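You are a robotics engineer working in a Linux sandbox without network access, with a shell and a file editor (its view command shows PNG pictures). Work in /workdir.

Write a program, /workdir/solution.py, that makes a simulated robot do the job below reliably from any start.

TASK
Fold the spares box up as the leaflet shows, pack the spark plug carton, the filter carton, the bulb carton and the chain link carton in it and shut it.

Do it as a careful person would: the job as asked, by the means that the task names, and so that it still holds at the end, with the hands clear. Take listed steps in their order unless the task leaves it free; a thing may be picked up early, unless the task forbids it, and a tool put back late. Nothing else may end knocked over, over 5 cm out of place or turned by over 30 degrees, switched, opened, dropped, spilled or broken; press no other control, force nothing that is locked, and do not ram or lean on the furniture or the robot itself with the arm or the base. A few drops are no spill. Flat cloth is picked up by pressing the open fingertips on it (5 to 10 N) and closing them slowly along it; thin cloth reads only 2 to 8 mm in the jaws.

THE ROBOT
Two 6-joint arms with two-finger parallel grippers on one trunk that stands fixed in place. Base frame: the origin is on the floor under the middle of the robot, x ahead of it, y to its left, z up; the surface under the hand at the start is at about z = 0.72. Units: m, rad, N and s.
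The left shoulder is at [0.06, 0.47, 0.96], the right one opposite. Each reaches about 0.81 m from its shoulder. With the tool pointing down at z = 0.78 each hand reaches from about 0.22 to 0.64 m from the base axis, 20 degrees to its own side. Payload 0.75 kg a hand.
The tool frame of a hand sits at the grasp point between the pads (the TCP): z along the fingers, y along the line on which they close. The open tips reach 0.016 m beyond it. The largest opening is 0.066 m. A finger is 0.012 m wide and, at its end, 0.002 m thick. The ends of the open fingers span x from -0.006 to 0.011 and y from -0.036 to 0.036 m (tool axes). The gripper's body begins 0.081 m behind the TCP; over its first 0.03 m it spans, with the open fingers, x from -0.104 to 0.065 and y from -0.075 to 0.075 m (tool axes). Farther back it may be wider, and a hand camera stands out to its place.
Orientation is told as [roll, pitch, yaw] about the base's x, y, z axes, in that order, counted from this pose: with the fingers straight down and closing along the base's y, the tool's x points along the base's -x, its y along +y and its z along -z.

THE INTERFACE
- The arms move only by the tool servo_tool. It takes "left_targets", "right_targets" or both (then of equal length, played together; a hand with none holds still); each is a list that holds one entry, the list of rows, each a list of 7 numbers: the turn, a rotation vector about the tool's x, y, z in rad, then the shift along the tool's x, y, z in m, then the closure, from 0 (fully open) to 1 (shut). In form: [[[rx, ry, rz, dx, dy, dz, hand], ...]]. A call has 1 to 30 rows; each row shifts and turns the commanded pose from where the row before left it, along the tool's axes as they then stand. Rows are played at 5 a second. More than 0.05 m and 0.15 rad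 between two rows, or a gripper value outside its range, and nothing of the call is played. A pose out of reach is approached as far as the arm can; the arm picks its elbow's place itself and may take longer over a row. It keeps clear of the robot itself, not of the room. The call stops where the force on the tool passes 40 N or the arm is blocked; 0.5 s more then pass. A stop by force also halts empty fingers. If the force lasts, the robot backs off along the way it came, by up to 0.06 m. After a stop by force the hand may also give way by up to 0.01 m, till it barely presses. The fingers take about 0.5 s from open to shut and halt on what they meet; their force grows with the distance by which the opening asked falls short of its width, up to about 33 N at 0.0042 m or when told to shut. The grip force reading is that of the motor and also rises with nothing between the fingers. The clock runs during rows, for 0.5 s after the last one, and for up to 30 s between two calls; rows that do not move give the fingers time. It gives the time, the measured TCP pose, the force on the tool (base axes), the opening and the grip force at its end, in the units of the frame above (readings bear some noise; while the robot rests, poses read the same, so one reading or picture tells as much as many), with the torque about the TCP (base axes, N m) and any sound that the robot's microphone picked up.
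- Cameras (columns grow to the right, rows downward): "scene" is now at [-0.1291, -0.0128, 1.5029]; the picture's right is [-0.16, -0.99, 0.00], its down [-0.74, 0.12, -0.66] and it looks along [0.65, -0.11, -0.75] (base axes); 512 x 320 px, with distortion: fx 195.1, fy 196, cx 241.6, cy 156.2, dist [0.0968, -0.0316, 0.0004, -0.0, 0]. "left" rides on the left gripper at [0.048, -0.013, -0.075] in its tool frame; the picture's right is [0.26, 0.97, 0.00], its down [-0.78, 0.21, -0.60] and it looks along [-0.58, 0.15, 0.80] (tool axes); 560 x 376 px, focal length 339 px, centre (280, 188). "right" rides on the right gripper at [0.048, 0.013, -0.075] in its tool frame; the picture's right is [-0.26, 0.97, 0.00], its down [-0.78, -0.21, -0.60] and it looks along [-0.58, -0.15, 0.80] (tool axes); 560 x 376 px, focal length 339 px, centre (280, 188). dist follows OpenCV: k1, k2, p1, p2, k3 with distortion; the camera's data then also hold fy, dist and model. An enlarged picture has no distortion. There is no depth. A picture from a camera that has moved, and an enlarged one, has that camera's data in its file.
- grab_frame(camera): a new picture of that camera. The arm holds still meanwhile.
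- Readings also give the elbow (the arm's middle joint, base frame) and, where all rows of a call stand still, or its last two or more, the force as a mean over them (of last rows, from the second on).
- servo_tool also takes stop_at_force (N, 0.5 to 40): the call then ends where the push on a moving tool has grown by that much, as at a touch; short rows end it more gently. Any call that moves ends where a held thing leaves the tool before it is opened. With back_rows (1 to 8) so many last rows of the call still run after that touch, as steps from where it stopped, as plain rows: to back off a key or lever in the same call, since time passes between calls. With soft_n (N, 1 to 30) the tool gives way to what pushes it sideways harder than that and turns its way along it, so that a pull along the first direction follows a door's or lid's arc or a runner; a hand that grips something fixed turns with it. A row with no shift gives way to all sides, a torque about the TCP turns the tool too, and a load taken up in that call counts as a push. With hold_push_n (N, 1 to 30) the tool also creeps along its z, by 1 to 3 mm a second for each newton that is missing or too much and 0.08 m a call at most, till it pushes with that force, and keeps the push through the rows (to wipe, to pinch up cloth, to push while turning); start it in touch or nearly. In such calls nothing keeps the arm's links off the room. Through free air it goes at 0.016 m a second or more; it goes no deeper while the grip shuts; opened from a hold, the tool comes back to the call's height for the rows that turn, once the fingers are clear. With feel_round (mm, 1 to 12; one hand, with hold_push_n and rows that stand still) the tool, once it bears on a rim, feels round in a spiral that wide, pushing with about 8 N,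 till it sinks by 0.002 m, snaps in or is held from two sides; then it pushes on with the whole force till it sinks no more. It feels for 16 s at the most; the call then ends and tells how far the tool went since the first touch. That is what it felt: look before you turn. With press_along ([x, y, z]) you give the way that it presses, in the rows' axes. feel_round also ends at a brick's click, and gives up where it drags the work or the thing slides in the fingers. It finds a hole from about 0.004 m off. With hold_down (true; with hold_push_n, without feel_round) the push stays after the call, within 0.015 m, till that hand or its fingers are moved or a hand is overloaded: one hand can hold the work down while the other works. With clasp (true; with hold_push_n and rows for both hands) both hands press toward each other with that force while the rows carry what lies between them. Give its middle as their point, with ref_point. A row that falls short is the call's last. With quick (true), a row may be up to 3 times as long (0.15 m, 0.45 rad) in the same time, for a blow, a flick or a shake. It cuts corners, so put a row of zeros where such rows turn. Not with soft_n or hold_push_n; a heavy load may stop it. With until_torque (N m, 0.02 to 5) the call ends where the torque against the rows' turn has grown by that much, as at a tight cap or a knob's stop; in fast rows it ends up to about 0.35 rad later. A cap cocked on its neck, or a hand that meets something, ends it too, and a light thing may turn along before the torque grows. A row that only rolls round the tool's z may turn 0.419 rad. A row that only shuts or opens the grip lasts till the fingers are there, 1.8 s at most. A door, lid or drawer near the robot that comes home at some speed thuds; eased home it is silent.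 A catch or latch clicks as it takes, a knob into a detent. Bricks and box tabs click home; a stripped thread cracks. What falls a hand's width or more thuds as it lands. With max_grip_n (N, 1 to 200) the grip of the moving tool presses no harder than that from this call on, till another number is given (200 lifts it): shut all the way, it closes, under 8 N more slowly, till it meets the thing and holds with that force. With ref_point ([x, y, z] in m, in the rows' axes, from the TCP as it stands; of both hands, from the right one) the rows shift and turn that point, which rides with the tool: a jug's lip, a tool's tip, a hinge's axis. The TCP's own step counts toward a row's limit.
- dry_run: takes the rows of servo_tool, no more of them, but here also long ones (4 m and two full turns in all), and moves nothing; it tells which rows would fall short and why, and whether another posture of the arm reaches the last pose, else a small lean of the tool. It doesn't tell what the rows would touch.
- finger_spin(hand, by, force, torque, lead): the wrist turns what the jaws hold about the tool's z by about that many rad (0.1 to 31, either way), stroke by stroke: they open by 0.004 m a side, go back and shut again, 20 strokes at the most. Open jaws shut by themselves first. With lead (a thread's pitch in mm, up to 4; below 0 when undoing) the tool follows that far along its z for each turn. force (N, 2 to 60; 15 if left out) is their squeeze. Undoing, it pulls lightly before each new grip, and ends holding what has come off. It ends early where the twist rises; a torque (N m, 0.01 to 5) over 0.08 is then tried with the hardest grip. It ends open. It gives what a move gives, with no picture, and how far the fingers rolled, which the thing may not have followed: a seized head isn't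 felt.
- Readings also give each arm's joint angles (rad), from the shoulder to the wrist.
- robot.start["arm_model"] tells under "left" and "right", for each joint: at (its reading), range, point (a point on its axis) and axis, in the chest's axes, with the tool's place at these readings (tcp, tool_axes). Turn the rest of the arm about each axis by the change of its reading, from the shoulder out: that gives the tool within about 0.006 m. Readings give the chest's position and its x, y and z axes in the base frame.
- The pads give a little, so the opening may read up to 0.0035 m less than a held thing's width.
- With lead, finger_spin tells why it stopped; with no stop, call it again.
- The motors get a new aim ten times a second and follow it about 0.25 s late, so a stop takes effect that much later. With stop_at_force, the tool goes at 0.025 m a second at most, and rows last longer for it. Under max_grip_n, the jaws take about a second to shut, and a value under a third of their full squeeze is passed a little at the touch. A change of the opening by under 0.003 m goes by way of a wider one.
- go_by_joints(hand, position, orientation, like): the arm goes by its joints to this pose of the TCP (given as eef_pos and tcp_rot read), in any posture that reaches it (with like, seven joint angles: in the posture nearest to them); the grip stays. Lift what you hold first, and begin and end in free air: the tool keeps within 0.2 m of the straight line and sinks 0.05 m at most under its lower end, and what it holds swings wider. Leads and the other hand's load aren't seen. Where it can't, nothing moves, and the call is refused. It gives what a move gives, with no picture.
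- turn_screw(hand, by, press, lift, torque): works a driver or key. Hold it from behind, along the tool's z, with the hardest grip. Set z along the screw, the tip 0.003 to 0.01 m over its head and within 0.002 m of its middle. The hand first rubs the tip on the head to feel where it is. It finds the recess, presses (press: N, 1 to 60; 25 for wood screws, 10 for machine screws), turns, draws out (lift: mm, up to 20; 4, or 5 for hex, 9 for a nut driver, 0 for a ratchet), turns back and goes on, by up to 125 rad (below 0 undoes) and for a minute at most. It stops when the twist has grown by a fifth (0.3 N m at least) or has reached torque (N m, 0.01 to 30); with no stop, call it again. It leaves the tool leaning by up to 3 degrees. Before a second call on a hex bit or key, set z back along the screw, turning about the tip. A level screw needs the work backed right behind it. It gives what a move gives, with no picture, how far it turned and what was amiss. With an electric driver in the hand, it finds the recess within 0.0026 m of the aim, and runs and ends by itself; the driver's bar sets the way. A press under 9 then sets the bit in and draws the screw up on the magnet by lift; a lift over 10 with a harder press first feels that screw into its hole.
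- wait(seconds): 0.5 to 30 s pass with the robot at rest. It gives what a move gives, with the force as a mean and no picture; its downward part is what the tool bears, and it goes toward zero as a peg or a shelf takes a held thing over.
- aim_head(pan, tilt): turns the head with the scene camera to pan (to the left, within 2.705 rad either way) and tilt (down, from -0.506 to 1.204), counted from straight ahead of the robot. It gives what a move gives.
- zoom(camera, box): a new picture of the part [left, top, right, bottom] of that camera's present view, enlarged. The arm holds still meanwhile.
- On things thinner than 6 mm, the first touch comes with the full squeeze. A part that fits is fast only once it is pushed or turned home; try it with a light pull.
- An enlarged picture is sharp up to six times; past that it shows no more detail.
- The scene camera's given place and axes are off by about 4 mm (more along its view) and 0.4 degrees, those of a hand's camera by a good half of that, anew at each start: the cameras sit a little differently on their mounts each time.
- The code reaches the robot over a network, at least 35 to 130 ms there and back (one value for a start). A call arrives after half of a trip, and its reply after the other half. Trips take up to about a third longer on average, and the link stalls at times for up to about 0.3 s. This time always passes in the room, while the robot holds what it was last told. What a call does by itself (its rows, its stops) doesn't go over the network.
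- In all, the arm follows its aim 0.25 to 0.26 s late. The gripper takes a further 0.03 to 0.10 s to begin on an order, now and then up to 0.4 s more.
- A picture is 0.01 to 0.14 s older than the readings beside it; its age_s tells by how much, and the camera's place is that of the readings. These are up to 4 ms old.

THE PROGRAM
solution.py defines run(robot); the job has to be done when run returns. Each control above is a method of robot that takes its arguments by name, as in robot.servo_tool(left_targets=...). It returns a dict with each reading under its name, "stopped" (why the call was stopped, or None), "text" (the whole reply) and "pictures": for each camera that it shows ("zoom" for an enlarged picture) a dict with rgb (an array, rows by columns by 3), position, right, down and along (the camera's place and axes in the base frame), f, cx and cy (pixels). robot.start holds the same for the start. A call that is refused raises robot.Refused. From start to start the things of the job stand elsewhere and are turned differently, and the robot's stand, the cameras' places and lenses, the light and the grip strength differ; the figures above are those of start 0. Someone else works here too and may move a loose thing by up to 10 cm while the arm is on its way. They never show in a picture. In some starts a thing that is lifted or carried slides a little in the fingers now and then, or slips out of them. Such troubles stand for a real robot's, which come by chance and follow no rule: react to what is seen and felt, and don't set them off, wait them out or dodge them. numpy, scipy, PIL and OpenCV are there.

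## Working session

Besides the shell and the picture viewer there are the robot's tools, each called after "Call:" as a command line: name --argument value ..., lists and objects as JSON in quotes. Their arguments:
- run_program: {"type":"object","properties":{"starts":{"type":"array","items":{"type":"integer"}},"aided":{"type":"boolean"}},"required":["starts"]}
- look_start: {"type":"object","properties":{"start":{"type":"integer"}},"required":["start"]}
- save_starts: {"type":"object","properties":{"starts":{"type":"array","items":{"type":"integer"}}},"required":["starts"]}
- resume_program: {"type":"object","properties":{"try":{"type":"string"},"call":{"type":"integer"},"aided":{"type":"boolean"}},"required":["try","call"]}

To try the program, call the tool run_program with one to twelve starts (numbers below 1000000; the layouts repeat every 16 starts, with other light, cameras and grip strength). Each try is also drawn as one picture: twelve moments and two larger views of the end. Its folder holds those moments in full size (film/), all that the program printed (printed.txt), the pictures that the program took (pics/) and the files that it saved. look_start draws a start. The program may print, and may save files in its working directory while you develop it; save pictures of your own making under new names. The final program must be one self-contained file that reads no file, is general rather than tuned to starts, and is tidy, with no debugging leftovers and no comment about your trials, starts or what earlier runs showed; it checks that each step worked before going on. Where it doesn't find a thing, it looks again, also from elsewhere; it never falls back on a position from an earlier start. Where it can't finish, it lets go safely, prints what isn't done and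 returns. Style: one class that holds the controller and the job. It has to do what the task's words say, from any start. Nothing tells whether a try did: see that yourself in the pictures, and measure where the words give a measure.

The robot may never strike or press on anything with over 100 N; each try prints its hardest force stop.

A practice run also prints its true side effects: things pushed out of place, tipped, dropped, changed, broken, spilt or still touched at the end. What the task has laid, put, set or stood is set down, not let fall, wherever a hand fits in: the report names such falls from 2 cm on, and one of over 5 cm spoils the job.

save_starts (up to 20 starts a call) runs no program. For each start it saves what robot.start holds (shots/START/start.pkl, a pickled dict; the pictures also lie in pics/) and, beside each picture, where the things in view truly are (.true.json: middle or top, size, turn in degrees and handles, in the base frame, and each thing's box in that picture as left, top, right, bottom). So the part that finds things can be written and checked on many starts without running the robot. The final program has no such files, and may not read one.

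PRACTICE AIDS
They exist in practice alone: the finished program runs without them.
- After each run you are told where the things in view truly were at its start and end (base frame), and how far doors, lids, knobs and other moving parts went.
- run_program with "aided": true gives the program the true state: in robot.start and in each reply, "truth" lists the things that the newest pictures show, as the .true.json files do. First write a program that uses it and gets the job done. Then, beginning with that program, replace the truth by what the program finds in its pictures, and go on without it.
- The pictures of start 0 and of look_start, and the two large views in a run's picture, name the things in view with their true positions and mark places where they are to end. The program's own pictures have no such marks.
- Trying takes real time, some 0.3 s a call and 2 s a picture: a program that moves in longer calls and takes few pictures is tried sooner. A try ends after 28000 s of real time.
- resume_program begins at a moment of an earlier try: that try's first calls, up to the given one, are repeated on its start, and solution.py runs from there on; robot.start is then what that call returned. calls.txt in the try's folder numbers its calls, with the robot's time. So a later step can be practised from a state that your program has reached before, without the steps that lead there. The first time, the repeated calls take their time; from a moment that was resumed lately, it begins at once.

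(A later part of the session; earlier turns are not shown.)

```bash
cd /workdir && cat src/a_geom.py src/b_motion.py
```

```text
"""Fold the spares box, pack the four cartons in it and shut it.

Lengths are in mm, forces in N. Joint angles are in rad, all other angles in degrees.
The box frame lies on the bench under the middle of the box's floor: y runs toward the lid.
"""
import re
import time
from collections import namedtuple

import cv2
import numpy as np
from scipy.spatial.transform import Rotation

ARMS = ('left', 'right')
BENCH_Z = 720.0
CARD = 2.8
OPEN = 66.0

SHOULDER = {'left': np.array([60.0, 470, 960]), 'right': np.array([60.0, -470, 960])}
UPPER_ARM, UPPER_ARM_SKEW, FOREARM, HAND = 305.85, 0.19595, 300.0, 199.7
TIP = np.array([2.5, 0, 16])
LIMITS = np.array([[-3.05, -1.81, 0.25, -3.05, -1.83, -3.05], [3.05, 1.22, 3.1, 3.05, 2.19, 3.05]])
DEAD_BAND = np.array([3.1, 10.6, 6.8, 1.0, 2.0, 5.9]) / 1000
STIFFNESS = np.array([70, 440, 380, 60, 60, 20]) * 1000.0

BODY = np.array([[(-300, -1, 785), (165, 600, 833)], [(-100, 390, 800), (140, 550, 1010)]])

Goal = namedtuple('Goal', 'pose opening wrench')
View = namedtuple('View', 'camera rgb f centre joints place')
Panel = namedtuple('Panel', 'parent hinge outward outline')


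def sin(degrees):
    return np.sin(np.radians(degrees))


def cos(degrees):
    return np.cos(np.radians(degrees))


def bearing(v):
    return np.degrees(np.arctan2(v[1], v[0]))


def unit(v):
    v = np.asarray(v, float)
    return v / np.linalg.norm(v, axis=-1, keepdims=True)


def turn(vector):
    """Rotation matrix of a rotation vector in rad."""
    return cv2.Rodrigues(np.asarray(vector, float))[0]


def turn_y(angle):
    return turn([0, angle, 0])


def turn_z(angle):
    return turn([0, 0, angle])


def about(axis, degrees):
    return turn(unit(axis) * np.radians(degrees))


def pose(position, axes):
    result = np.eye(4)
    result[:3, :3], result[:3, 3] = axes, position
    return result


def carry(frame, points):
    return np.asarray(points, float) @ frame[:3, :3].T + frame[:3, 3]


def step_between(a, b):
    """Rotation vector and shift, in the axes of pose a, that lead to pose b."""
    step = np.linalg.inv(a) @ b
    return Rotation.from_matrix(step[:3, :3]).as_rotvec(), step[:3, 3]


def hand_axes(closing, toward=0.0, lean=0.0):
    """Axes of a hand whose y has the bearing `closing`, then leant toward a bearing."""
    upright = about([0, 0, 1], closing - 90) @ np.diag([-1.0, 1, -1])
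    return about([-sin(toward), cos(toward), 0], lean) @ upright


def arm_chain(arm, q):
    """A point on and the axis of each joint, and the pose of the point between the fingertips."""
    waist = turn_z(q[0])
    elbow = SHOULDER[arm] + (waist @ turn_y(q[1] + UPPER_ARM_SKEW))[:, 2] * UPPER_ARM
    forearm = waist @ turn_y(q[1] + q[2]) @ turn_z(q[3])
    wrist = elbow + forearm[:, 2] * FOREARM
    hand = forearm @ turn_y(q[4]) @ turn_z(q[5])
    points = np.array([SHOULDER[arm], SHOULDER[arm], elbow, wrist, wrist, wrist])
    axes = np.array([waist[:, 2], waist[:, 1], waist[:, 1], forearm[:, 2], forearm[:, 1], hand[:, 2]])
    return points, axes, pose(wrist + hand @ (TIP + [0, 0, HAND]), hand)


def tip_pose(arm, q):
    return arm_chain(arm, q)[2]


def tcp_pose(arm, q):
    return tip_pose(arm, q) @ pose(-TIP, np.eye(3))


def jacobian(arm, q):
    points, axes, tip = arm_chain(arm, q)
    return np.vstack([np.cross(axes, tip[:3, 3] - points).T, axes.T])


def sag(arm, q):
    """How far the arm's own weight pulls each joint from its command."""
    points, axes, tip = arm_chain(arm, q)
    hand = tip[:3, :3] @ [-17, 0, 100]
    forearm = hand + 2.26 * (points[3] - points[2])
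    levers = np.array([hand, forearm + 2.81 * (points[2] - points[1]), forearm, hand, hand, hand])
    return (axes * np.cross(levers, [0, 0, -1])).sum(1) * [0, 1.6, 1.6, 16, 5.9, 0] / 1e5


def solve_arm(arm, tip, roll=0.0):
    """Joint angles for a fingertip pose with the forearm rolled near `roll`; None if out of reach."""
    wrist = carry(tip, -TIP - [0, 0, HAND]) - SHOULDER[arm]
    straightness = (wrist @ wrist - UPPER_ARM ** 2 - FOREARM ** 2) / (2 * UPPER_ARM * FOREARM)
    if abs(straightness) > 1:
        return None
    bend = np.arccos(straightness)
    waist = np.arctan2(wrist[1], wrist[0])
    shoulder = (np.arctan2(np.hypot(wrist[0], wrist[1]), wrist[2]) - UPPER_ARM_SKEW
                - np.arctan2(FOREARM * np.sin(bend), UPPER_ARM + FOREARM * straightness))
    elbow = bend + UPPER_ARM_SKEW
    rest = (turn_z(waist) @ turn_y(shoulder + elbow)).T @ tip[:3, :3]
    postures = [np.array([waist, shoulder, elbow, np.arctan2(s * rest[1, 2], s * rest[0, 2]),
                          s * np.arccos(np.clip(rest[2, 2], -1, 1)),
                          np.arctan2(s * rest[2, 1], -s * rest[2, 0])]) for s in (1, -1)]
    q = min(postures, key=lambda q: abs(q[3] - roll))
    return q if ((q >= LIMITS[0]) & (q <= LIMITS[1])).all() else None


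def hand_points():
    """Points on the hand's surface, from between the fingertips, and how each moves with the opening."""
    def taper(first, last, count):
        return [(x, y, z) for z, x0, x1, y0, y1 in np.linspace(first, last, count)
                for x in np.linspace(x0, x1, 2 + int((x1 - x0) / 30)) for y in np.linspace(y0, y1, 2 + int((y1 - y0) / 30))]

    finger = np.array(taper((0, -5, 5, 0, 2), (-53, -24, 16, 0, 24), 5) + taper((-68, -29, 24, 0, 26), (-89, -26, 22, 0, 26), 2))
    body = (taper((-89, -24, 18, -75, 75), (-119, -24, 18, -75, 75), 3) + taper((-88, 20, 62, -25, 25), (-115, 20, 62, -25, 25), 2)
            + taper((-113, -114, -30, -25, 25), (-152, -110, -30, -25, 25), 3)
            + taper((-135, -30, 25, -32, 32), (-230, -24, 25, -30, 30), 5))
    points = np.vstack([finger, finger * [1, -1, 1], body])
    return points, np.outer(np.repeat([0.5, -0.5, 0], [len(finger), len(finger), len(body)]), [0, 1, 0])


HAND_POINTS, HAND_SPREAD = hand_points()


def hand_cloud(goal):
    return carry(goal.pose, HAND_POINTS + goal.opening * HAND_SPREAD)


def block_gap(points, low, high):
    """Distance of points from a block; below zero inside it."""
    beyond = np.maximum(low - points, points - high)
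    return np.linalg.norm(np.maximum(beyond, 0), axis=-1) + np.minimum(beyond.max(-1), 0)


def body_gap(points):
    """Least distance of points from the robot's plate and shoulders."""
    folded = np.stack([points[..., 0], np.abs(points[..., 1]), points[..., 2]], -1)
    return np.min([block_gap(folded, low, high).min(-1) for low, high in BODY], 0)


def box_panels():
    """The blank's panels; each outline begins and ends on the panel's hinge."""
    def across(half):
        return half + [(-x, y) for x, y in reversed(half)]

    slot = [(29.5, -67.4), (29.5, -63.4), (65.5, -63.4), (65.5, -67.4)]
    table = {
        'floor': (None, (0, 1), across([(86.6, -71.6), (86.6, 71.6)])),
        'front': ('floor', (0, -1), across([(87.6, -71.6), (87.6, -119.6)])),
        'rim': ('front', (0, -1), across([(83.6, -119.6), (83.6, -126.5)])),
        'inner': ('rim', (0, -1), across([(83.7, -126.5), (80.7, -172.7), (64, -172.7), (63.5, -175.7),
                                          (31.5, -175.7), (31, -172.7)])),
        'back': ('floor', (0, 1), across([(86.5, 71.6), (86.5, 119.6)])),
        'lid': ('back', (0, 1), across([(82.3, 119.6), (82.3, 252.5)])),
        'tuck': ('lid', (0, 1), across([(76.7, 252.5), (65.7, 291.2)]))}
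    for s in (1, -1):
        halves = {
            'side': ('floor', (s, 0), [(86.6, -68.4), (134.2, -68.4), (134.2, 68.4), (86.6, 68.4)]),
            'front ear': (('side', s), (0, -1), [(89.3, -68.4), (89.3, -128.6), (122.3, -128.6),
                                                 (132.3, -109), (132.3, -68.4)]),
            'back ear': (('side', s), (0, 1), [(89.3, 68.4), (89.3, 123), (122.2, 123), (132.3, 103.2),
                                               (132.3, 68.4)]),
            'wing': ('lid', (s, 0), [(82.3, 125), (91, 127), (98.7, 132.4), (107.3, 142.5), (121.7, 168.3),
                                     (121.7, 229.9), (82.3, 244.7)])}
        for name, (parent, outward, outline) in halves.items():
            table[name, s] = (parent, outward, [(s * x, y) for x, y in outline])
    panels = {}
    for name, (parent, outward, outline) in table.items():
        outline = np.array([(x, y, CARD / 2) for x, y in outline])
        panels[name] = Panel(parent, outline[0], np.array([*outward, 0.0]), outline)
    return panels, [np.array([(s * x, y, CARD / 2) for x, y in slot]) for s in (1, -1)]


PANELS, SLOTS = box_panels()
NAMES = list(PANELS)

# Layout of the estimate: the box's x, y and yaw, its hinges, the joints' offsets, the cameras' mounts.
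PLACE = slice(0, 3)
HINGE = {name: 2 + k for k, name in enumerate(NAMES) if k}
OFFSETS = {'left': slice(17, 23), 'right': slice(23, 29)}
MOUNT = {'left': slice(29, 35), 'right': slice(35, 41), 'scene': slice(41, 47)}
ESTIMATE_SIZE = 47


def box_frame(estimate):
    x, y, yaw = estimate[PLACE]
    return pose([x, y, BENCH_Z], turn_z(np.radians(yaw)))


def panel_frames(estimate):
    """For each panel, the frame that carries it from the flat blank to where it is."""
    frames = {'floor': box_frame(estimate)}
    for name, index in HINGE.items():
        panel = PANELS[name]
        fold = turn(np.array([panel.outward[1], -panel.outward[0], 0]) * np.radians(estimate[index]))
        frames[name] = frames[panel.parent] @ pose(panel.hinge - fold @ panel.hinge, fold)
    return np.array(list(frames.values()))


def within(outline, points):
    """Which points lie, seen along z, inside an outline."""
    a, b = outline[:, None, :2], np.roll(outline, 1, 0)[:, None, :2]
    x, y = points[:, 0], points[:, 1]
    spans = (a[..., 1] > y) != (b[..., 1] > y)
    share = (y - a[..., 1]) / np.where(spans, b[..., 1] - a[..., 1], 1)
    return (spans & (x < a[..., 0] + share * (b[..., 0] - a[..., 0]))).sum(0) % 2 == 1


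def edge_marks():
    """Points along the panels' edges: owner, place, outward normal, and the panel beyond (-1: none)."""
    marks = []
    loops = [(k, panel.outline) for k, panel in enumerate(PANELS.values())] + [(0, slot) for slot in SLOTS]
    for number, (owner, outline) in enumerate(loops):
        hole = number >= len(PANELS)
        for a, b in zip(outline, np.roll(outline, 1, 0)):
            length = np.linalg.norm(b - a)
            normal = np.cross(unit(b - a), [0, 0, 1])
            if within(outline, np.array([(a + b) / 2 + 0.3 * normal]))[0] != hole:
                normal = -normal
            for along in np.linspace(3, length - 3, int(length / 4.5)) if length > 9 else []:
                point = a + along * unit(b - a)
                beyond = [k for k, panel in enumerate(PANELS.values())
                          if not hole and within(panel.outline, np.array([point + 0.5 * normal]))[0]]
                marks.append((owner, point, normal, beyond[0] if beyond else -1))
    return [np.array(column) for column in zip(*marks)]


MARK_OWNER, MARK_POINT, MARK_NORMAL, MARK_BEYOND = edge_marks()


def camera_pose(view, estimate):
    mount = estimate[MOUNT[view.camera]]
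    error = pose(mount[3:], turn(mount[:3]))
    if view.camera == 'scene':
        return view.place @ error
    return tcp_pose(view.camera, view.joints[view.camera] + estimate[OFFSETS[view.camera]]) @ view.place @ error


def project(view, camera, points):
    local = (points - camera[:3, 3]) @ camera[:3, :3]
    return view.centre + view.f * local[..., :2] / np.maximum(local[..., 2:], 1.0)


def sample(image, pixels):
    """Colours at a 2D array of pixel places; NaN outside the picture."""
    pixels = pixels.astype(np.float32)
    return cv2.remap(image, pixels[..., 0], pixels[..., 1], cv2.INTER_LINEAR,
                     borderMode=cv2.BORDER_CONSTANT, borderValue=(np.nan,) * 4)


def on_panels(frames, owners, points):
    return np.einsum('nij,nj->ni', frames[owners, :3, :3], points) + frames[owners, :3, 3]


class Trouble(Exception):
    """A step could not be done."""


class BoxPacker:
    """Controls both arms and does the job."""

    def __init__(self, robot):
        self.robot = robot
        self.reply = robot.start
        self.scene = dict(robot.start['pictures']['scene'])
        self.scene['size'] = np.array(self.scene.pop('rgb').shape[1::-1])
        self.estimate = np.zeros(ESTIMATE_SIZE)
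        self.trend = {arm: np.zeros(6) for arm in ARMS}
        self.sent, self.goal, self.aim = {}, {}, {}
        for arm in ARMS:
            self.rebase(arm, OPEN)

    # ---- Arms ----

    def read_joints(self, arm):
        mirror = -1 if arm == 'left' else 1
        return np.array(self.reply[arm + '_joint angles'])[[0, 1, 3, 4, 5, 6]] * [mirror, 1, 1, mirror, 1, mirror]

    def read_tcp(self, arm):
        axes = Rotation.from_euler('xyz', self.reply[arm + '_tcp_rot']).as_matrix() @ hand_axes(90)
        return pose(1000 * np.array(self.reply[arm + '_eef_pos']), axes)

    def joints(self, arm):
        return self.read_joints(arm) + self.estimate[OFFSETS[arm]]

    def tip(self, arm):
        return tip_pose(arm, self.joints(arm))

    def opening(self, arm):
        return 1000 * self.reply[arm + '_opening']

    def rebase(self, arm, opening):
        """Go on from the measured pose, as the robot does after a stop."""
        self.sent[arm] = tcp_pose(arm, self.read_joints(arm) - sag(arm, self.joints(arm)))
        self.aim[arm] = self.joints(arm)
        self.goal[arm] = Goal(self.tip(arm), opening, np.zeros(6))

    def swing(self, arm, tip):
        """Go to a pose in free air by joints."""
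        tcp = tip @ pose(-TIP, np.eye(3))
        angles = Rotation.from_matrix(tcp[:3, :3] @ hand_axes(90)).as_euler('xyz')
        self.reply = self.robot.go_by_joints(hand=arm, position=(tcp[:3, 3] / 1000).tolist(),
                                             orientation=angles.tolist())
        self.rebase(arm, self.goal[arm].opening)
        self.sent[arm] = tcp

    def at(self, point, axes, opening, finger=0.0, push=(0, 0, 0)):
        """Goal from box-frame terms: the place on the tip line, `finger` mm along y, pushes at `point`."""
        frame = box_frame(self.estimate)
        axes, force = frame[:3, :3] @ axes, frame[:3, :3] @ push
        lever = finger * axes[:, 1]
        return Goal(pose(carry(frame, point) - lever, axes), opening, np.r_[force, np.cross(lever, force)])

    def spaced(self, paths, speed):
        """The goals of each row along the arms' paths, which keep step with each other."""
        rows = {arm: [self.goal[arm]] for arm in paths}
        for k in range(max(map(len, paths.values()))):
            legs = {arm: (rows[arm][-1], path[min(k, len(path) - 1)]) for arm, path in paths.items()}
            count = 1.0
            for a, b in legs.values():
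                rotation, shift = step_between(a.pose, b.pose)
                count = max(count, np.linalg.norm(shift) / (speed / 5), abs(b.opening - a.opening) / 25,
                            np.linalg.norm(rotation) / min(0.11, speed / 500),
                            np.linalg.norm(b.wrench[:3] - a.wrench[:3]) / 6)
            for arm, (a, b) in legs.items():
                rotation, shift = step_between(a.pose, b.pose)
                for s in np.linspace(0, 1, int(np.ceil(count - 1e-6)) + 1)[1:]:
                    rows[arm].append(Goal(a.pose @ pose(s * shift, turn(s * rotation)),
                                          a.opening + s * (b.opening - a.opening),
                                          a.wrench + s * (b.wrench - a.wrench)))
        return {arm: goals[1:] for arm, goals in rows.items()}

    def postures(self, arm, goals):
        result = [self.aim[arm]]
        for goal in goals:
            q = solve_arm(arm, goal.pose, result[-1][3])
            if q is None or np.abs(q - result[-1]).max() > 1.0 or body_gap(hand_cloud(goal)) < 20:
                raise Trouble(f'the {arm} arm cannot reach {np.round(goal.pose[:3, 3])}')
            result.append(q)
        return result[1:]

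    def command(self, arm, goal, q):
        """The step to send for a goal, led by what friction, sag and the wanted push take from it."""
        give = jacobian(arm, q).T / STIFFNESS[:, None]
        change = q - self.aim[arm] + 0.1 * give @ (goal.wrench - self.goal[arm].wrench)
        self.trend[arm] = np.clip(self.trend[arm] + change / 0.002, -1, 1)
        lead = DEAD_BAND * self.trend[arm] + give @ goal.wrench - sag(arm, q)
        before, self.sent[arm] = self.sent[arm], tcp_pose(arm, q - self.estimate[OFFSETS[arm]] + lead)
        self.goal[arm], self.aim[arm] = goal, q
        return step_between(before, self.sent[arm])

    def move(self, paths, speed=150.0, rest=0, **options):
        """Run arms along lists of goals; False if force or a block stopped it."""
        goals = {arm: path + path[-1:] * rest for arm, path in self.spaced(paths, speed).items()}
        postures = {arm: self.postures(arm, goals[arm]) for arm in goals}
        count, done = max(map(len, goals.values())), 0
        while done < count:
            rows, numbers = {arm: [] for arm in goals}, []
            while done < count and len(numbers) < 27:
                steps = {arm: self.command(arm, goals[arm][done], postures[arm][done]) for arm in goals}
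                parts = 1 + int(max(max(np.linalg.norm(rotation) / 0.148, np.linalg.norm(shift) / 49)
                                    for rotation, shift in steps.values()))
                for arm, (rotation, shift) in steps.items():
                    closure = np.clip(1 - goals[arm][done].opening / OPEN, 0, 1)
                    rows[arm] += [np.r_[rotation / parts, shift @ turn(rotation * n / parts) / (1000 * parts),
                                        closure].tolist() for n in range(parts)]
                done += 1
                numbers += [done] * parts
            self.servo(**{arm + '_targets': [rows[arm]] for arm in rows}, **options)
            if self.reply['stopped']:
                for arm in rows:
                    self.rebase(arm, self.goal[arm].opening)
                if 'left the tool' not in self.reply['stopped']:
                    return False
                row = re.search(r'row (\d+)', self.reply['stopped'])
                done = numbers[min(int(row.group(1)) if row else 99, len(numbers)) - 1] - 1
        return True

    def servo(self, **arguments):
        self.reply = self.robot.servo_tool(**arguments)

    def go(self, arm, *goals, **options):
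        return self.move({arm: list(goals)}, **options)

    def travel(self, arm, goal):
        """Go through free air with the joints turning evenly."""
        first, last = self.aim[arm], solve_arm(arm, goal.pose)
        if last is None:
            raise Trouble(f'the {arm} arm cannot reach {np.round(goal.pose[:3, 3])}')
        count = int(max(np.abs(last - first).max() / 0.1,
                        np.linalg.norm((goal.pose - self.goal[arm].pose)[:3, 3]) / 36)) + 2
        return self.go(arm, *[goal._replace(pose=tip_pose(arm, q)) for q in np.linspace(first, last, count)[1:]],
                       speed=220)

    def hold(self, arm, seconds):
        """Keep a crease bent for a while, so that it takes a set."""
        while seconds > 0:
            time.sleep(min(seconds, 28))
            seconds -= 28.7
            if seconds > 0:
                self.go(arm, self.goal[arm])
```

```bash
cd /workdir && cat src/c_vision.py src/dev.py src/exp.py tools/build.sh tools/mock.py tools/resume.py
```

```text
    # ---- Seeing ----

    def view(self, camera, picture):
        axes = np.stack([picture['right'], picture['down'], picture['along']], 1)
        place = pose(1000 * np.array(picture['position']), Rotation.from_matrix(axes).as_matrix())
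        if camera != 'scene':
            place = np.linalg.inv(self.read_tcp(camera)) @ place
        return View(camera, np.asarray(picture['rgb'], np.float32), picture['f'],
                    np.array([picture['cx'], picture['cy']]) - 0.5,
                    {arm: self.read_joints(arm) for arm in ARMS}, place)

    def hand_view(self, arm):
        return self.view(arm, self.robot.grab_frame(camera=arm)['pictures'][arm])

    def scene_view(self, point, zoom):
        """An enlarged scene picture round a point."""
        scene, size = self.scene, self.scene['size']
        ray = np.asarray(point) / 1000 - scene['position']
        flat = np.array([ray @ scene['right'], ray @ scene['down']]) / (ray @ scene['along'])
        flat *= 1 + scene['dist'][0] * (flat @ flat) + scene['dist'][1] * (flat @ flat) ** 2
        half = size / (2 * zoom)
        middle = np.clip(flat * [scene['f'], scene['fy']] + [scene['cx'], scene['cy']], half, size - half)
        box = np.r_[middle - half, middle + half].tolist()
        return self.view('scene', self.robot.zoom(camera='scene', box=box)['pictures']['zoom'])

    def top_view(self, view, low, high, height, cell):
        """The picture laid on a level plane; rows run along x and columns along y."""
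        x, y = np.meshgrid(np.arange(low[0], high[0], cell), np.arange(low[1], high[1], cell), indexing='ij')
        points = np.stack([x, y, np.full_like(x, BENCH_Z + height)], -1)
        return sample(view.rgb, project(view, camera_pose(view, self.estimate), points))

    def match_blank(self, view, middle, reach, yaws):
        """Best match of the flat blank's outline near a place: its score and x, y, yaw."""
        cell, radius = 3.0, 104
        low = np.asarray(middle) - reach - radius * cell
        top = cv2.GaussianBlur(self.top_view(view, low, 2 * np.asarray(middle) - low, CARD, cell), (3, 3), 0.7)
        gx, gy = (np.nan_to_num(np.gradient(np.log(top + 20), axis=k)) for k in (0, 1))
        energy = (gx * gx + gy * gy).sum(2) + 0.01
        field = np.dstack([(gx * gx - gy * gy).sum(2) / energy, (2 * gx * gy).sum(2) / energy])
        field = cv2.GaussianBlur(field.astype(np.float32), (0, 0), 0.8)
        cut = MARK_BEYOND < 0
        best = (-1.0, None)
        for yaw in yaws:
            cells = np.round(MARK_POINT[cut] @ about([0, 0, 1], yaw).T / cell).astype(int) + radius
            twice = 2 * (bearing(MARK_NORMAL[cut].T) + yaw)
            template = np.zeros((2 * radius + 1, 2 * radius + 1, 2), np.float32)
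            template[cells[:, 0], cells[:, 1]] = np.stack([cos(twice), sin(twice)], 1)
            scores = cv2.matchTemplate(field, template, cv2.TM_CCORR) / cut.sum()
            if scores.max() > best[0]:
                best = scores.max(), np.r_[low + cell * (np.array(np.unravel_index(scores.argmax(), scores.shape))
                                                         + radius), yaw]
        return best

    def seen_marks(self, view, estimate):
        """The edge marks that a view should show: their numbers, blank places, pixels and pixel normals."""
        frames, camera = panel_frames(estimate), camera_pose(view, estimate)
        eyes = np.einsum('nji,nj->ni', frames[:, :3, :3], camera[:3, 3] - frames[:, :3, 3])
        facing = np.sign(eyes[:, 2] - CARD / 2)
        bent = np.einsum('ni,ni->n', frames[MARK_OWNER, :3, 2], frames[MARK_BEYOND, :3, 2]) < 0.8
        numbers = np.flatnonzero((MARK_BEYOND < 0) | bent)
        owners = MARK_OWNER[numbers]
        local = MARK_POINT[numbers] + np.outer(facing[owners], [0, 0, CARD / 2])
        points = on_panels(frames, owners, local)
        seen = np.abs(unit(eyes[owners] - local)[:, 2]) > 0.1
        for k, panel in enumerate(PANELS.values()):
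            there = (points - frames[k, :3, 3]) @ frames[k, :3, :3]
            behind = np.flatnonzero(seen & (facing[k] * (there[:, 2] - CARD / 2) < 0) & (MARK_BEYOND[numbers] != k))
            ray = eyes[k] - there[behind]
            seen[behind] = ~within(panel.outline, there[behind] + ray * (CARD / 2 - there[behind, 2:]) / ray[:, 2:])
        pixels = project(view, camera, points)
        seen &= ((pixels > 4) & (pixels < np.array(view.rgb.shape[1::-1]) - 5)).all(1)
        numbers, owners, local, pixels = numbers[seen], owners[seen], local[seen], pixels[seen]
        along, out = (project(view, camera, on_panels(frames, owners, local + way)) - pixels
                      for way in (np.cross(MARK_NORMAL[numbers], [0, 0, 1]), MARK_NORMAL[numbers]))
        normals = unit(along[:, ::-1] * [1, -1] + 1e-9)
        return numbers, local, pixels, normals * np.sign((normals * out).sum(1))[:, None]

    def find_edges(self, view, estimate, reach):
        """Look for an edge up to `reach` pixels either side of each mark."""
        numbers, local, pixels, normals = self.seen_marks(view, estimate)
        if not len(numbers):
            return numbers, local, pixels, normals
        offsets = np.arange(-reach - 1.5, reach + 1.6, 0.5)
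        profile = np.log(sample(view.rgb, pixels[:, None] + offsets[:, None] * normals[:, None]) + 60)
        change = profile[:, 2:] - profile[:, :-2]
        inside = np.isfinite(change).all((1, 2))
        change = np.nan_to_num(change)
        away = (change[..., 0] < 0) | (change[..., 2] > 2 * change[..., 0])
        strength = np.linalg.norm(change, axis=2) * away
        rows, peak = np.arange(len(numbers)), 1 + strength[:, 1:-1].argmax(1)
        before, top, after = (strength[rows, peak + k] for k in (-1, 0, 1))
        shift = offsets[peak + 1] + np.clip((before - after) / np.minimum(4 * (before - 2 * top + after), -1e-6), -0.5, 0.5)
        good = inside & (top > 0.06)
        return numbers[good], local[good], (pixels + shift[:, None] * normals)[good], normals[good]

    @staticmethod
    def misfit(views, edges, estimate):
        frames = panel_frames(estimate)
        return np.concatenate([
            ((project(view, camera_pose(view, estimate), on_panels(frames, MARK_OWNER[numbers], local)) - pixels)
             * normals).sum(1) for view, (numbers, local, pixels, normals) in zip(views, edges)])

    def adjust(self, views, edges, estimate, prior, spread, scale):
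        """Robust least squares on the entries of the estimate that have a spread."""
        free = np.flatnonzero(spread)
        estimate = estimate.copy()
        for _ in range(2):
            misfit = self.misfit(views, edges, estimate)
            slopes = np.stack([(self.misfit(views, edges, estimate + np.eye(ESTIMATE_SIZE)[k] * spread[k] * 1e-3)
                                - misfit) / 1e-3 for k in free], 1)
            off, step = (estimate - prior)[free] / spread[free], np.zeros(len(free))
            for _ in range(6):
                weighted = slopes.T * (0.4 / max(scale, 1) ** 2 / (1 + ((misfit + slopes @ step) / scale) ** 2))
                step = -np.linalg.solve(weighted @ slopes + np.eye(len(free)), weighted @ misfit + off)
            estimate[free] += step * spread[free]
        return estimate

    def fit(self, views, prior, spread, reaches=(8, 5, 3, 2)):
        estimate = prior
        for reach in reaches:
            edges = [self.find_edges(view, estimate, reach) for view in views]
            estimate = self.adjust(views, edges, estimate, prior, spread, reach / 4)
        return estimate, edges

    def blank_edges(self, view):
        """The flat blank's edges in a view whose camera may be far from where it is thought to be."""
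        guess, spread = self.estimate.copy(), np.zeros(ESTIMATE_SIZE)
        guess[PLACE] = self.match_blank(view, guess[:2], 36, guess[2] + np.arange(-8, 8.1, 1))[1]
        spread[MOUNT[view.camera]] = [0.05] * 3 + [10] * 3
        return self.fit([view], guess, spread, (12, 8, 5, 3, 2))[1][0]

    def find_blank(self):
        """Find the flat blank with the scene camera."""
        view = self.scene_view([380, -180, BENCH_Z], 2.6)
        score, self.estimate[PLACE] = self.match_blank(view, [380, -180], 230, np.arange(0, 360, 2.0))
        return score

    def calibrate(self, views):
        """Work out joint offsets, camera mounts and the blank's place from views of the flat blank."""
        edges = [self.blank_edges(view) for view in views]
        prior, spread = np.zeros(ESTIMATE_SIZE), np.zeros(ESTIMATE_SIZE)
        prior[PLACE], spread[PLACE] = self.estimate[PLACE], [30, 30, 5]
        spread[MOUNT['scene']] = [0.007] * 3 + [4, 4, 8]
        for arm in ARMS:
            spread[OFFSETS[arm]] = [0.005, 0.005, 0.007, 0.03, 0.03, 0.04]
            spread[MOUNT[arm]] = [0.004] * 3 + [2.2] * 3
        for scale in (20, 4, 1, 0.5):
            self.estimate = self.adjust(views, edges, self.estimate, prior, spread, scale)
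        return edges


import pickle
np.set_printoptions(precision=1, suppress=True, linewidth=200)
class Spy:
    def __init__(s, robot): s.r=robot; s.start=robot.start; s.Refused=robot.Refused; s.truth={}; s.new={}; s.n=0; s.note(robot.start)
    def note(s,r):
        if r.get('pictures'): s.new={t['name']:t for t in r.get('truth',[])}; s.truth.update(s.new)
    def __getattr__(s,k):
        def f(**a):
            r=getattr(s.r,k)(**a); s.n+=1; s.note(r); return r
        return f
class Dev(BoxPacker):
    def __init__(s, robot):
        s.calls=[]; s.views=[]; s.marks={}; s.tag=''; s.loud=True
        spy=Spy(robot)
        if STATE: spy.start=dict(spy.start,pictures={'scene':{'rgb':np.zeros((1,1))}})
        super().__init__(spy)
    def servo(s,**a):
        super().servo(**a); r=s.reply
        s.calls.append(dict(tag=s.tag,n=s.robot.n,arms=[k for k in ARMS if k+'_targets' in a],r={k:v for k,v in r.items() if k not in('pictures','truth')},sent=dict(s.sent),aim=dict(s.aim),trend=dict(s.trend),goal={k:tuple(g) for k,g in s.goal.items()}))
        snd=[l for l in r['text'].split('\n') if 'sound' in l.lower() or 'heard' in l or 'click' in l or 'thud' in l]
        if snd: print('   SOUND',snd)
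        if r['stopped']: print('   STOP',r['stopped'])
    def move(s,paths,**k):
        ok=super().move(paths,**k)
        if s.loud:
            for a in paths: s.show(a)
        return ok
    def show(s,a):
        B=box_frame(s.estimate)[:3,:3]; g=s.goal[a]; T=s.tip(a)
        print('   ',s.robot.n,a[0],'err',B.T@(T-g.pose)[:3,3],'rot',np.degrees(B.T@g.pose[:3,:3]@step_between(g.pose,T)[0]),'F',B.T@s.reply[a+'_ft_force'],'w %.1f g %.0f'%(s.opening(a),s.reply[a+'_gripper_force']))
    def view(s,camera,picture):
        v=super().view(camera,picture)
        s.views.append(dict(tag=s.tag,n=s.robot.n,view=tuple(v._replace(rgb=v.rgb.astype('uint8'))),truth=s.robot.new,est=s.estimate.copy(),w={a:s.opening(a) for a in ARMS})); return v
    def peek(s,tag,p=(0,0,30),zoom=5,upd=False):
        s.tag=tag; s.scene_view(carry(box_frame(s.estimate),p),zoom); t=s.robot.new; b=t.get('spares box'); d=''
        if b:
            tr=np.r_[1000*np.array(b['centre'][:2]),b['yaw']]
            if not hasattr(s,'t0'): s.t0=s.estimate[PLACE]-tr
            e=tr+s.t0-s.estimate[PLACE]; e[2]=(e[2]+180)%360-180
            d='moved %s tilt %s'%(np.r_[box_frame(s.estimate)[:2,:2].T@e[:2],e[2]],b['tilt'])
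            if upd and s.reply['text'] and abs(e).max()>.5: s.estimate[PLACE]+=e
        print('#',s.robot.n,tag,d,' '.join('%s=%.0f'%(''.join(w[0] for w in n.split()[2:]),x['now']) for n,x in sorted(t.items()) if 'now' in x and abs(x['now'])>0.5))
        s.mark()
    def mark(s):
        d={k:v for k,v in vars(s).items() if k not in('robot','reply','calls','views','marks')}; d['goal']={k:tuple(g) for k,g in s.goal.items()}
        s.marks[s.robot.n]=pickle.dumps((d,s.robot.truth,s.robot.n))
    def restore(s,b):
        d,s.robot.truth,s.robot.n=pickle.loads(b); d['goal']={k:Goal(*g) for k,g in d['goal'].items()}; vars(s).update(d)
    def save(s): pickle.dump(dict(marks=s.marks,calls=s.calls,views=s.views,est=s.estimate),open('log.pkl','wb'))
def run(robot):
    x=Dev(robot)
    if STATE: x.restore(__import__('base64').b64decode(STATE))
    try: experiment(x)
    finally: x.save()
def experiment(x):
    front_roll(x,48)
    for p in ([560,-170],[640,-300]):
        R=hand_axes(110,200,15); x.go('right',G([*p,860],R,0),G([*p,740],R,0))
        x.go('right',G([*p,713],R,0),speed=30,rest=2); print(x.tip('right')[:3,3],st(x)); x.go('right',back(x,0,140))
#!/bin/bash
cd /workdir; cat src/a_geom.py src/b_motion.py src/c_vision.py $(ls src/d_*.py 2>/dev/null) > src/lib.py
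cat src/lib.py src/state.py src/dev.py $(ls src/common.py 2>/dev/null) ${1:-src/exp.py} > solution.py
"""Kinematic stand-in for the robot: checks reach and row sizes of solution.py offline."""
import sys,runpy,json,glob,pickle,io,contextlib,os; sys.path.insert(0,'src')
from lib import *
class Mock:
    class Refused(Exception): pass
    def __init__(s,n):
        s.start=pickle.load(open(f'shots/{n}/start.pkl','rb')); b=BoxPacker(s); s.T={a:b.read_tcp(a) for a in ARMS}; s.g={a:0 for a in ARMS}
        tr={}
        for f in glob.glob(f'shots/{n}/pics/*.true.json'):
            for t in json.load(open(f))['things']: tr[t['name']]=t
        s.tr=tr; s.truth=list(tr.values()); s.start['truth']=s.truth; s.t=0; s.qs={a:[b.read_joints(a)] for a in ARMS}
    def rep(s):
        r=dict(s.start,text='',pictures={})
        for a in ARMS:
            T=s.T[a]; q=s.qs[a][-1]*([-1,1,1,-1,1,-1] if a=='left' else 1)
            r[a+'_eef_pos']=T[:3,3]/1000; r[a+'_tcp_rot']=Rotation.from_matrix(T[:3,:3]@hand_axes(90)).as_euler('xyz'); r[a+'_opening']=max(.002,(1-s.g[a])*.066); r[a+'_mean force']=r[a+'_ft_force']=[0,0,0]
            r[a+'_joint angles']=np.insert(q,2,0)
        return r
    def add(s,a):
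        q=solve_arm(a,s.T[a]@pose(TIP,np.eye(3)),s.qs[a][-1][3])
        if q is not None: s.qs[a].append(q)
    def go_by_joints(s,hand,position,orientation):
        s.T[hand]=pose(1000*np.array(position),Rotation.from_euler('xyz',orientation).as_matrix()@hand_axes(90)); s.add(hand); return s.rep()
    def servo_tool(s,**k):
        for a in ARMS:
            R=k.get(a+'_targets',[[]])[0]; assert len(R)<=30
            for r in R:
                assert np.linalg.norm(r[:3])<=.15 and np.linalg.norm(r[3:6])<=.05 and 0<=r[6]<=1,r
                s.T[a]=s.T[a]@pose(1000*np.array(r[3:6]),turn(r[:3])); s.g[a]=r[6]; s.add(a)
        s.t+=.5+.2*max(len(k.get(a+'_targets',[[]])[0]) for a in ARMS)
        return s.rep()
    def wait(s,**k): return s.rep()
    dry_run=wait
    def grab_frame(s,camera,**k): return dict(pictures={camera:s.start['pictures'][camera],'zoom':s.start['pictures'][camera]},truth=s.truth)
    zoom=grab_frame
if __name__=='__main__':
    time.sleep=lambda t:setattr(m,'t',m.t+t); m=Mock(int(sys.argv[1])); o=io.StringIO(); g=runpy.run_path('solution.py'); os.chdir('tmp'); D=g['Dev']
    def fb(s): b=m.tr['spares box']; s.estimate[:3]=[1000*b['centre'][0],1000*b['centre'][1],b['yaw']]; return 1
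    D.find_blank=fb; D.calibrate=lambda s,v:[]; D.save=lambda s:0
    if g['STATE']:
        d=pickle.loads(__import__('base64').b64decode(g['STATE'])); m.T=dict(d[0]['sent']); m.qs={a:[d[0]['aim'][a]] for a in ARMS}; m.truth=list(d[1].values())
    try:
        with contextlib.redirect_stdout(o): g['run'](m)
    except Exception:
        import traceback; print(o.getvalue()[-300:]); print("\n".join(l[:300] for l in traceback.format_exc().split("\n")[3:] if "File" in l or l[:1]!=" "))
    print('t',m.t,[l for l in o.getvalue().split('\n') if 'cannot' in l])
    for a in ARMS:
        q=np.array(m.qs[a]); print(a,np.round(q.min(0),2).tolist(),np.round(q.max(0),2).tolist())
import sys,glob,pickle,base64
S=None
if sys.argv[1]!='none':
    M=pickle.load(open(glob.glob('runs/'+sys.argv[1]+'*')[0]+'/log.pkl','rb'))['marks']; S=base64.b64encode(M[int(sys.argv[2])]).decode()
open('src/state.py','w').write('STATE=%r\n'%S)
```

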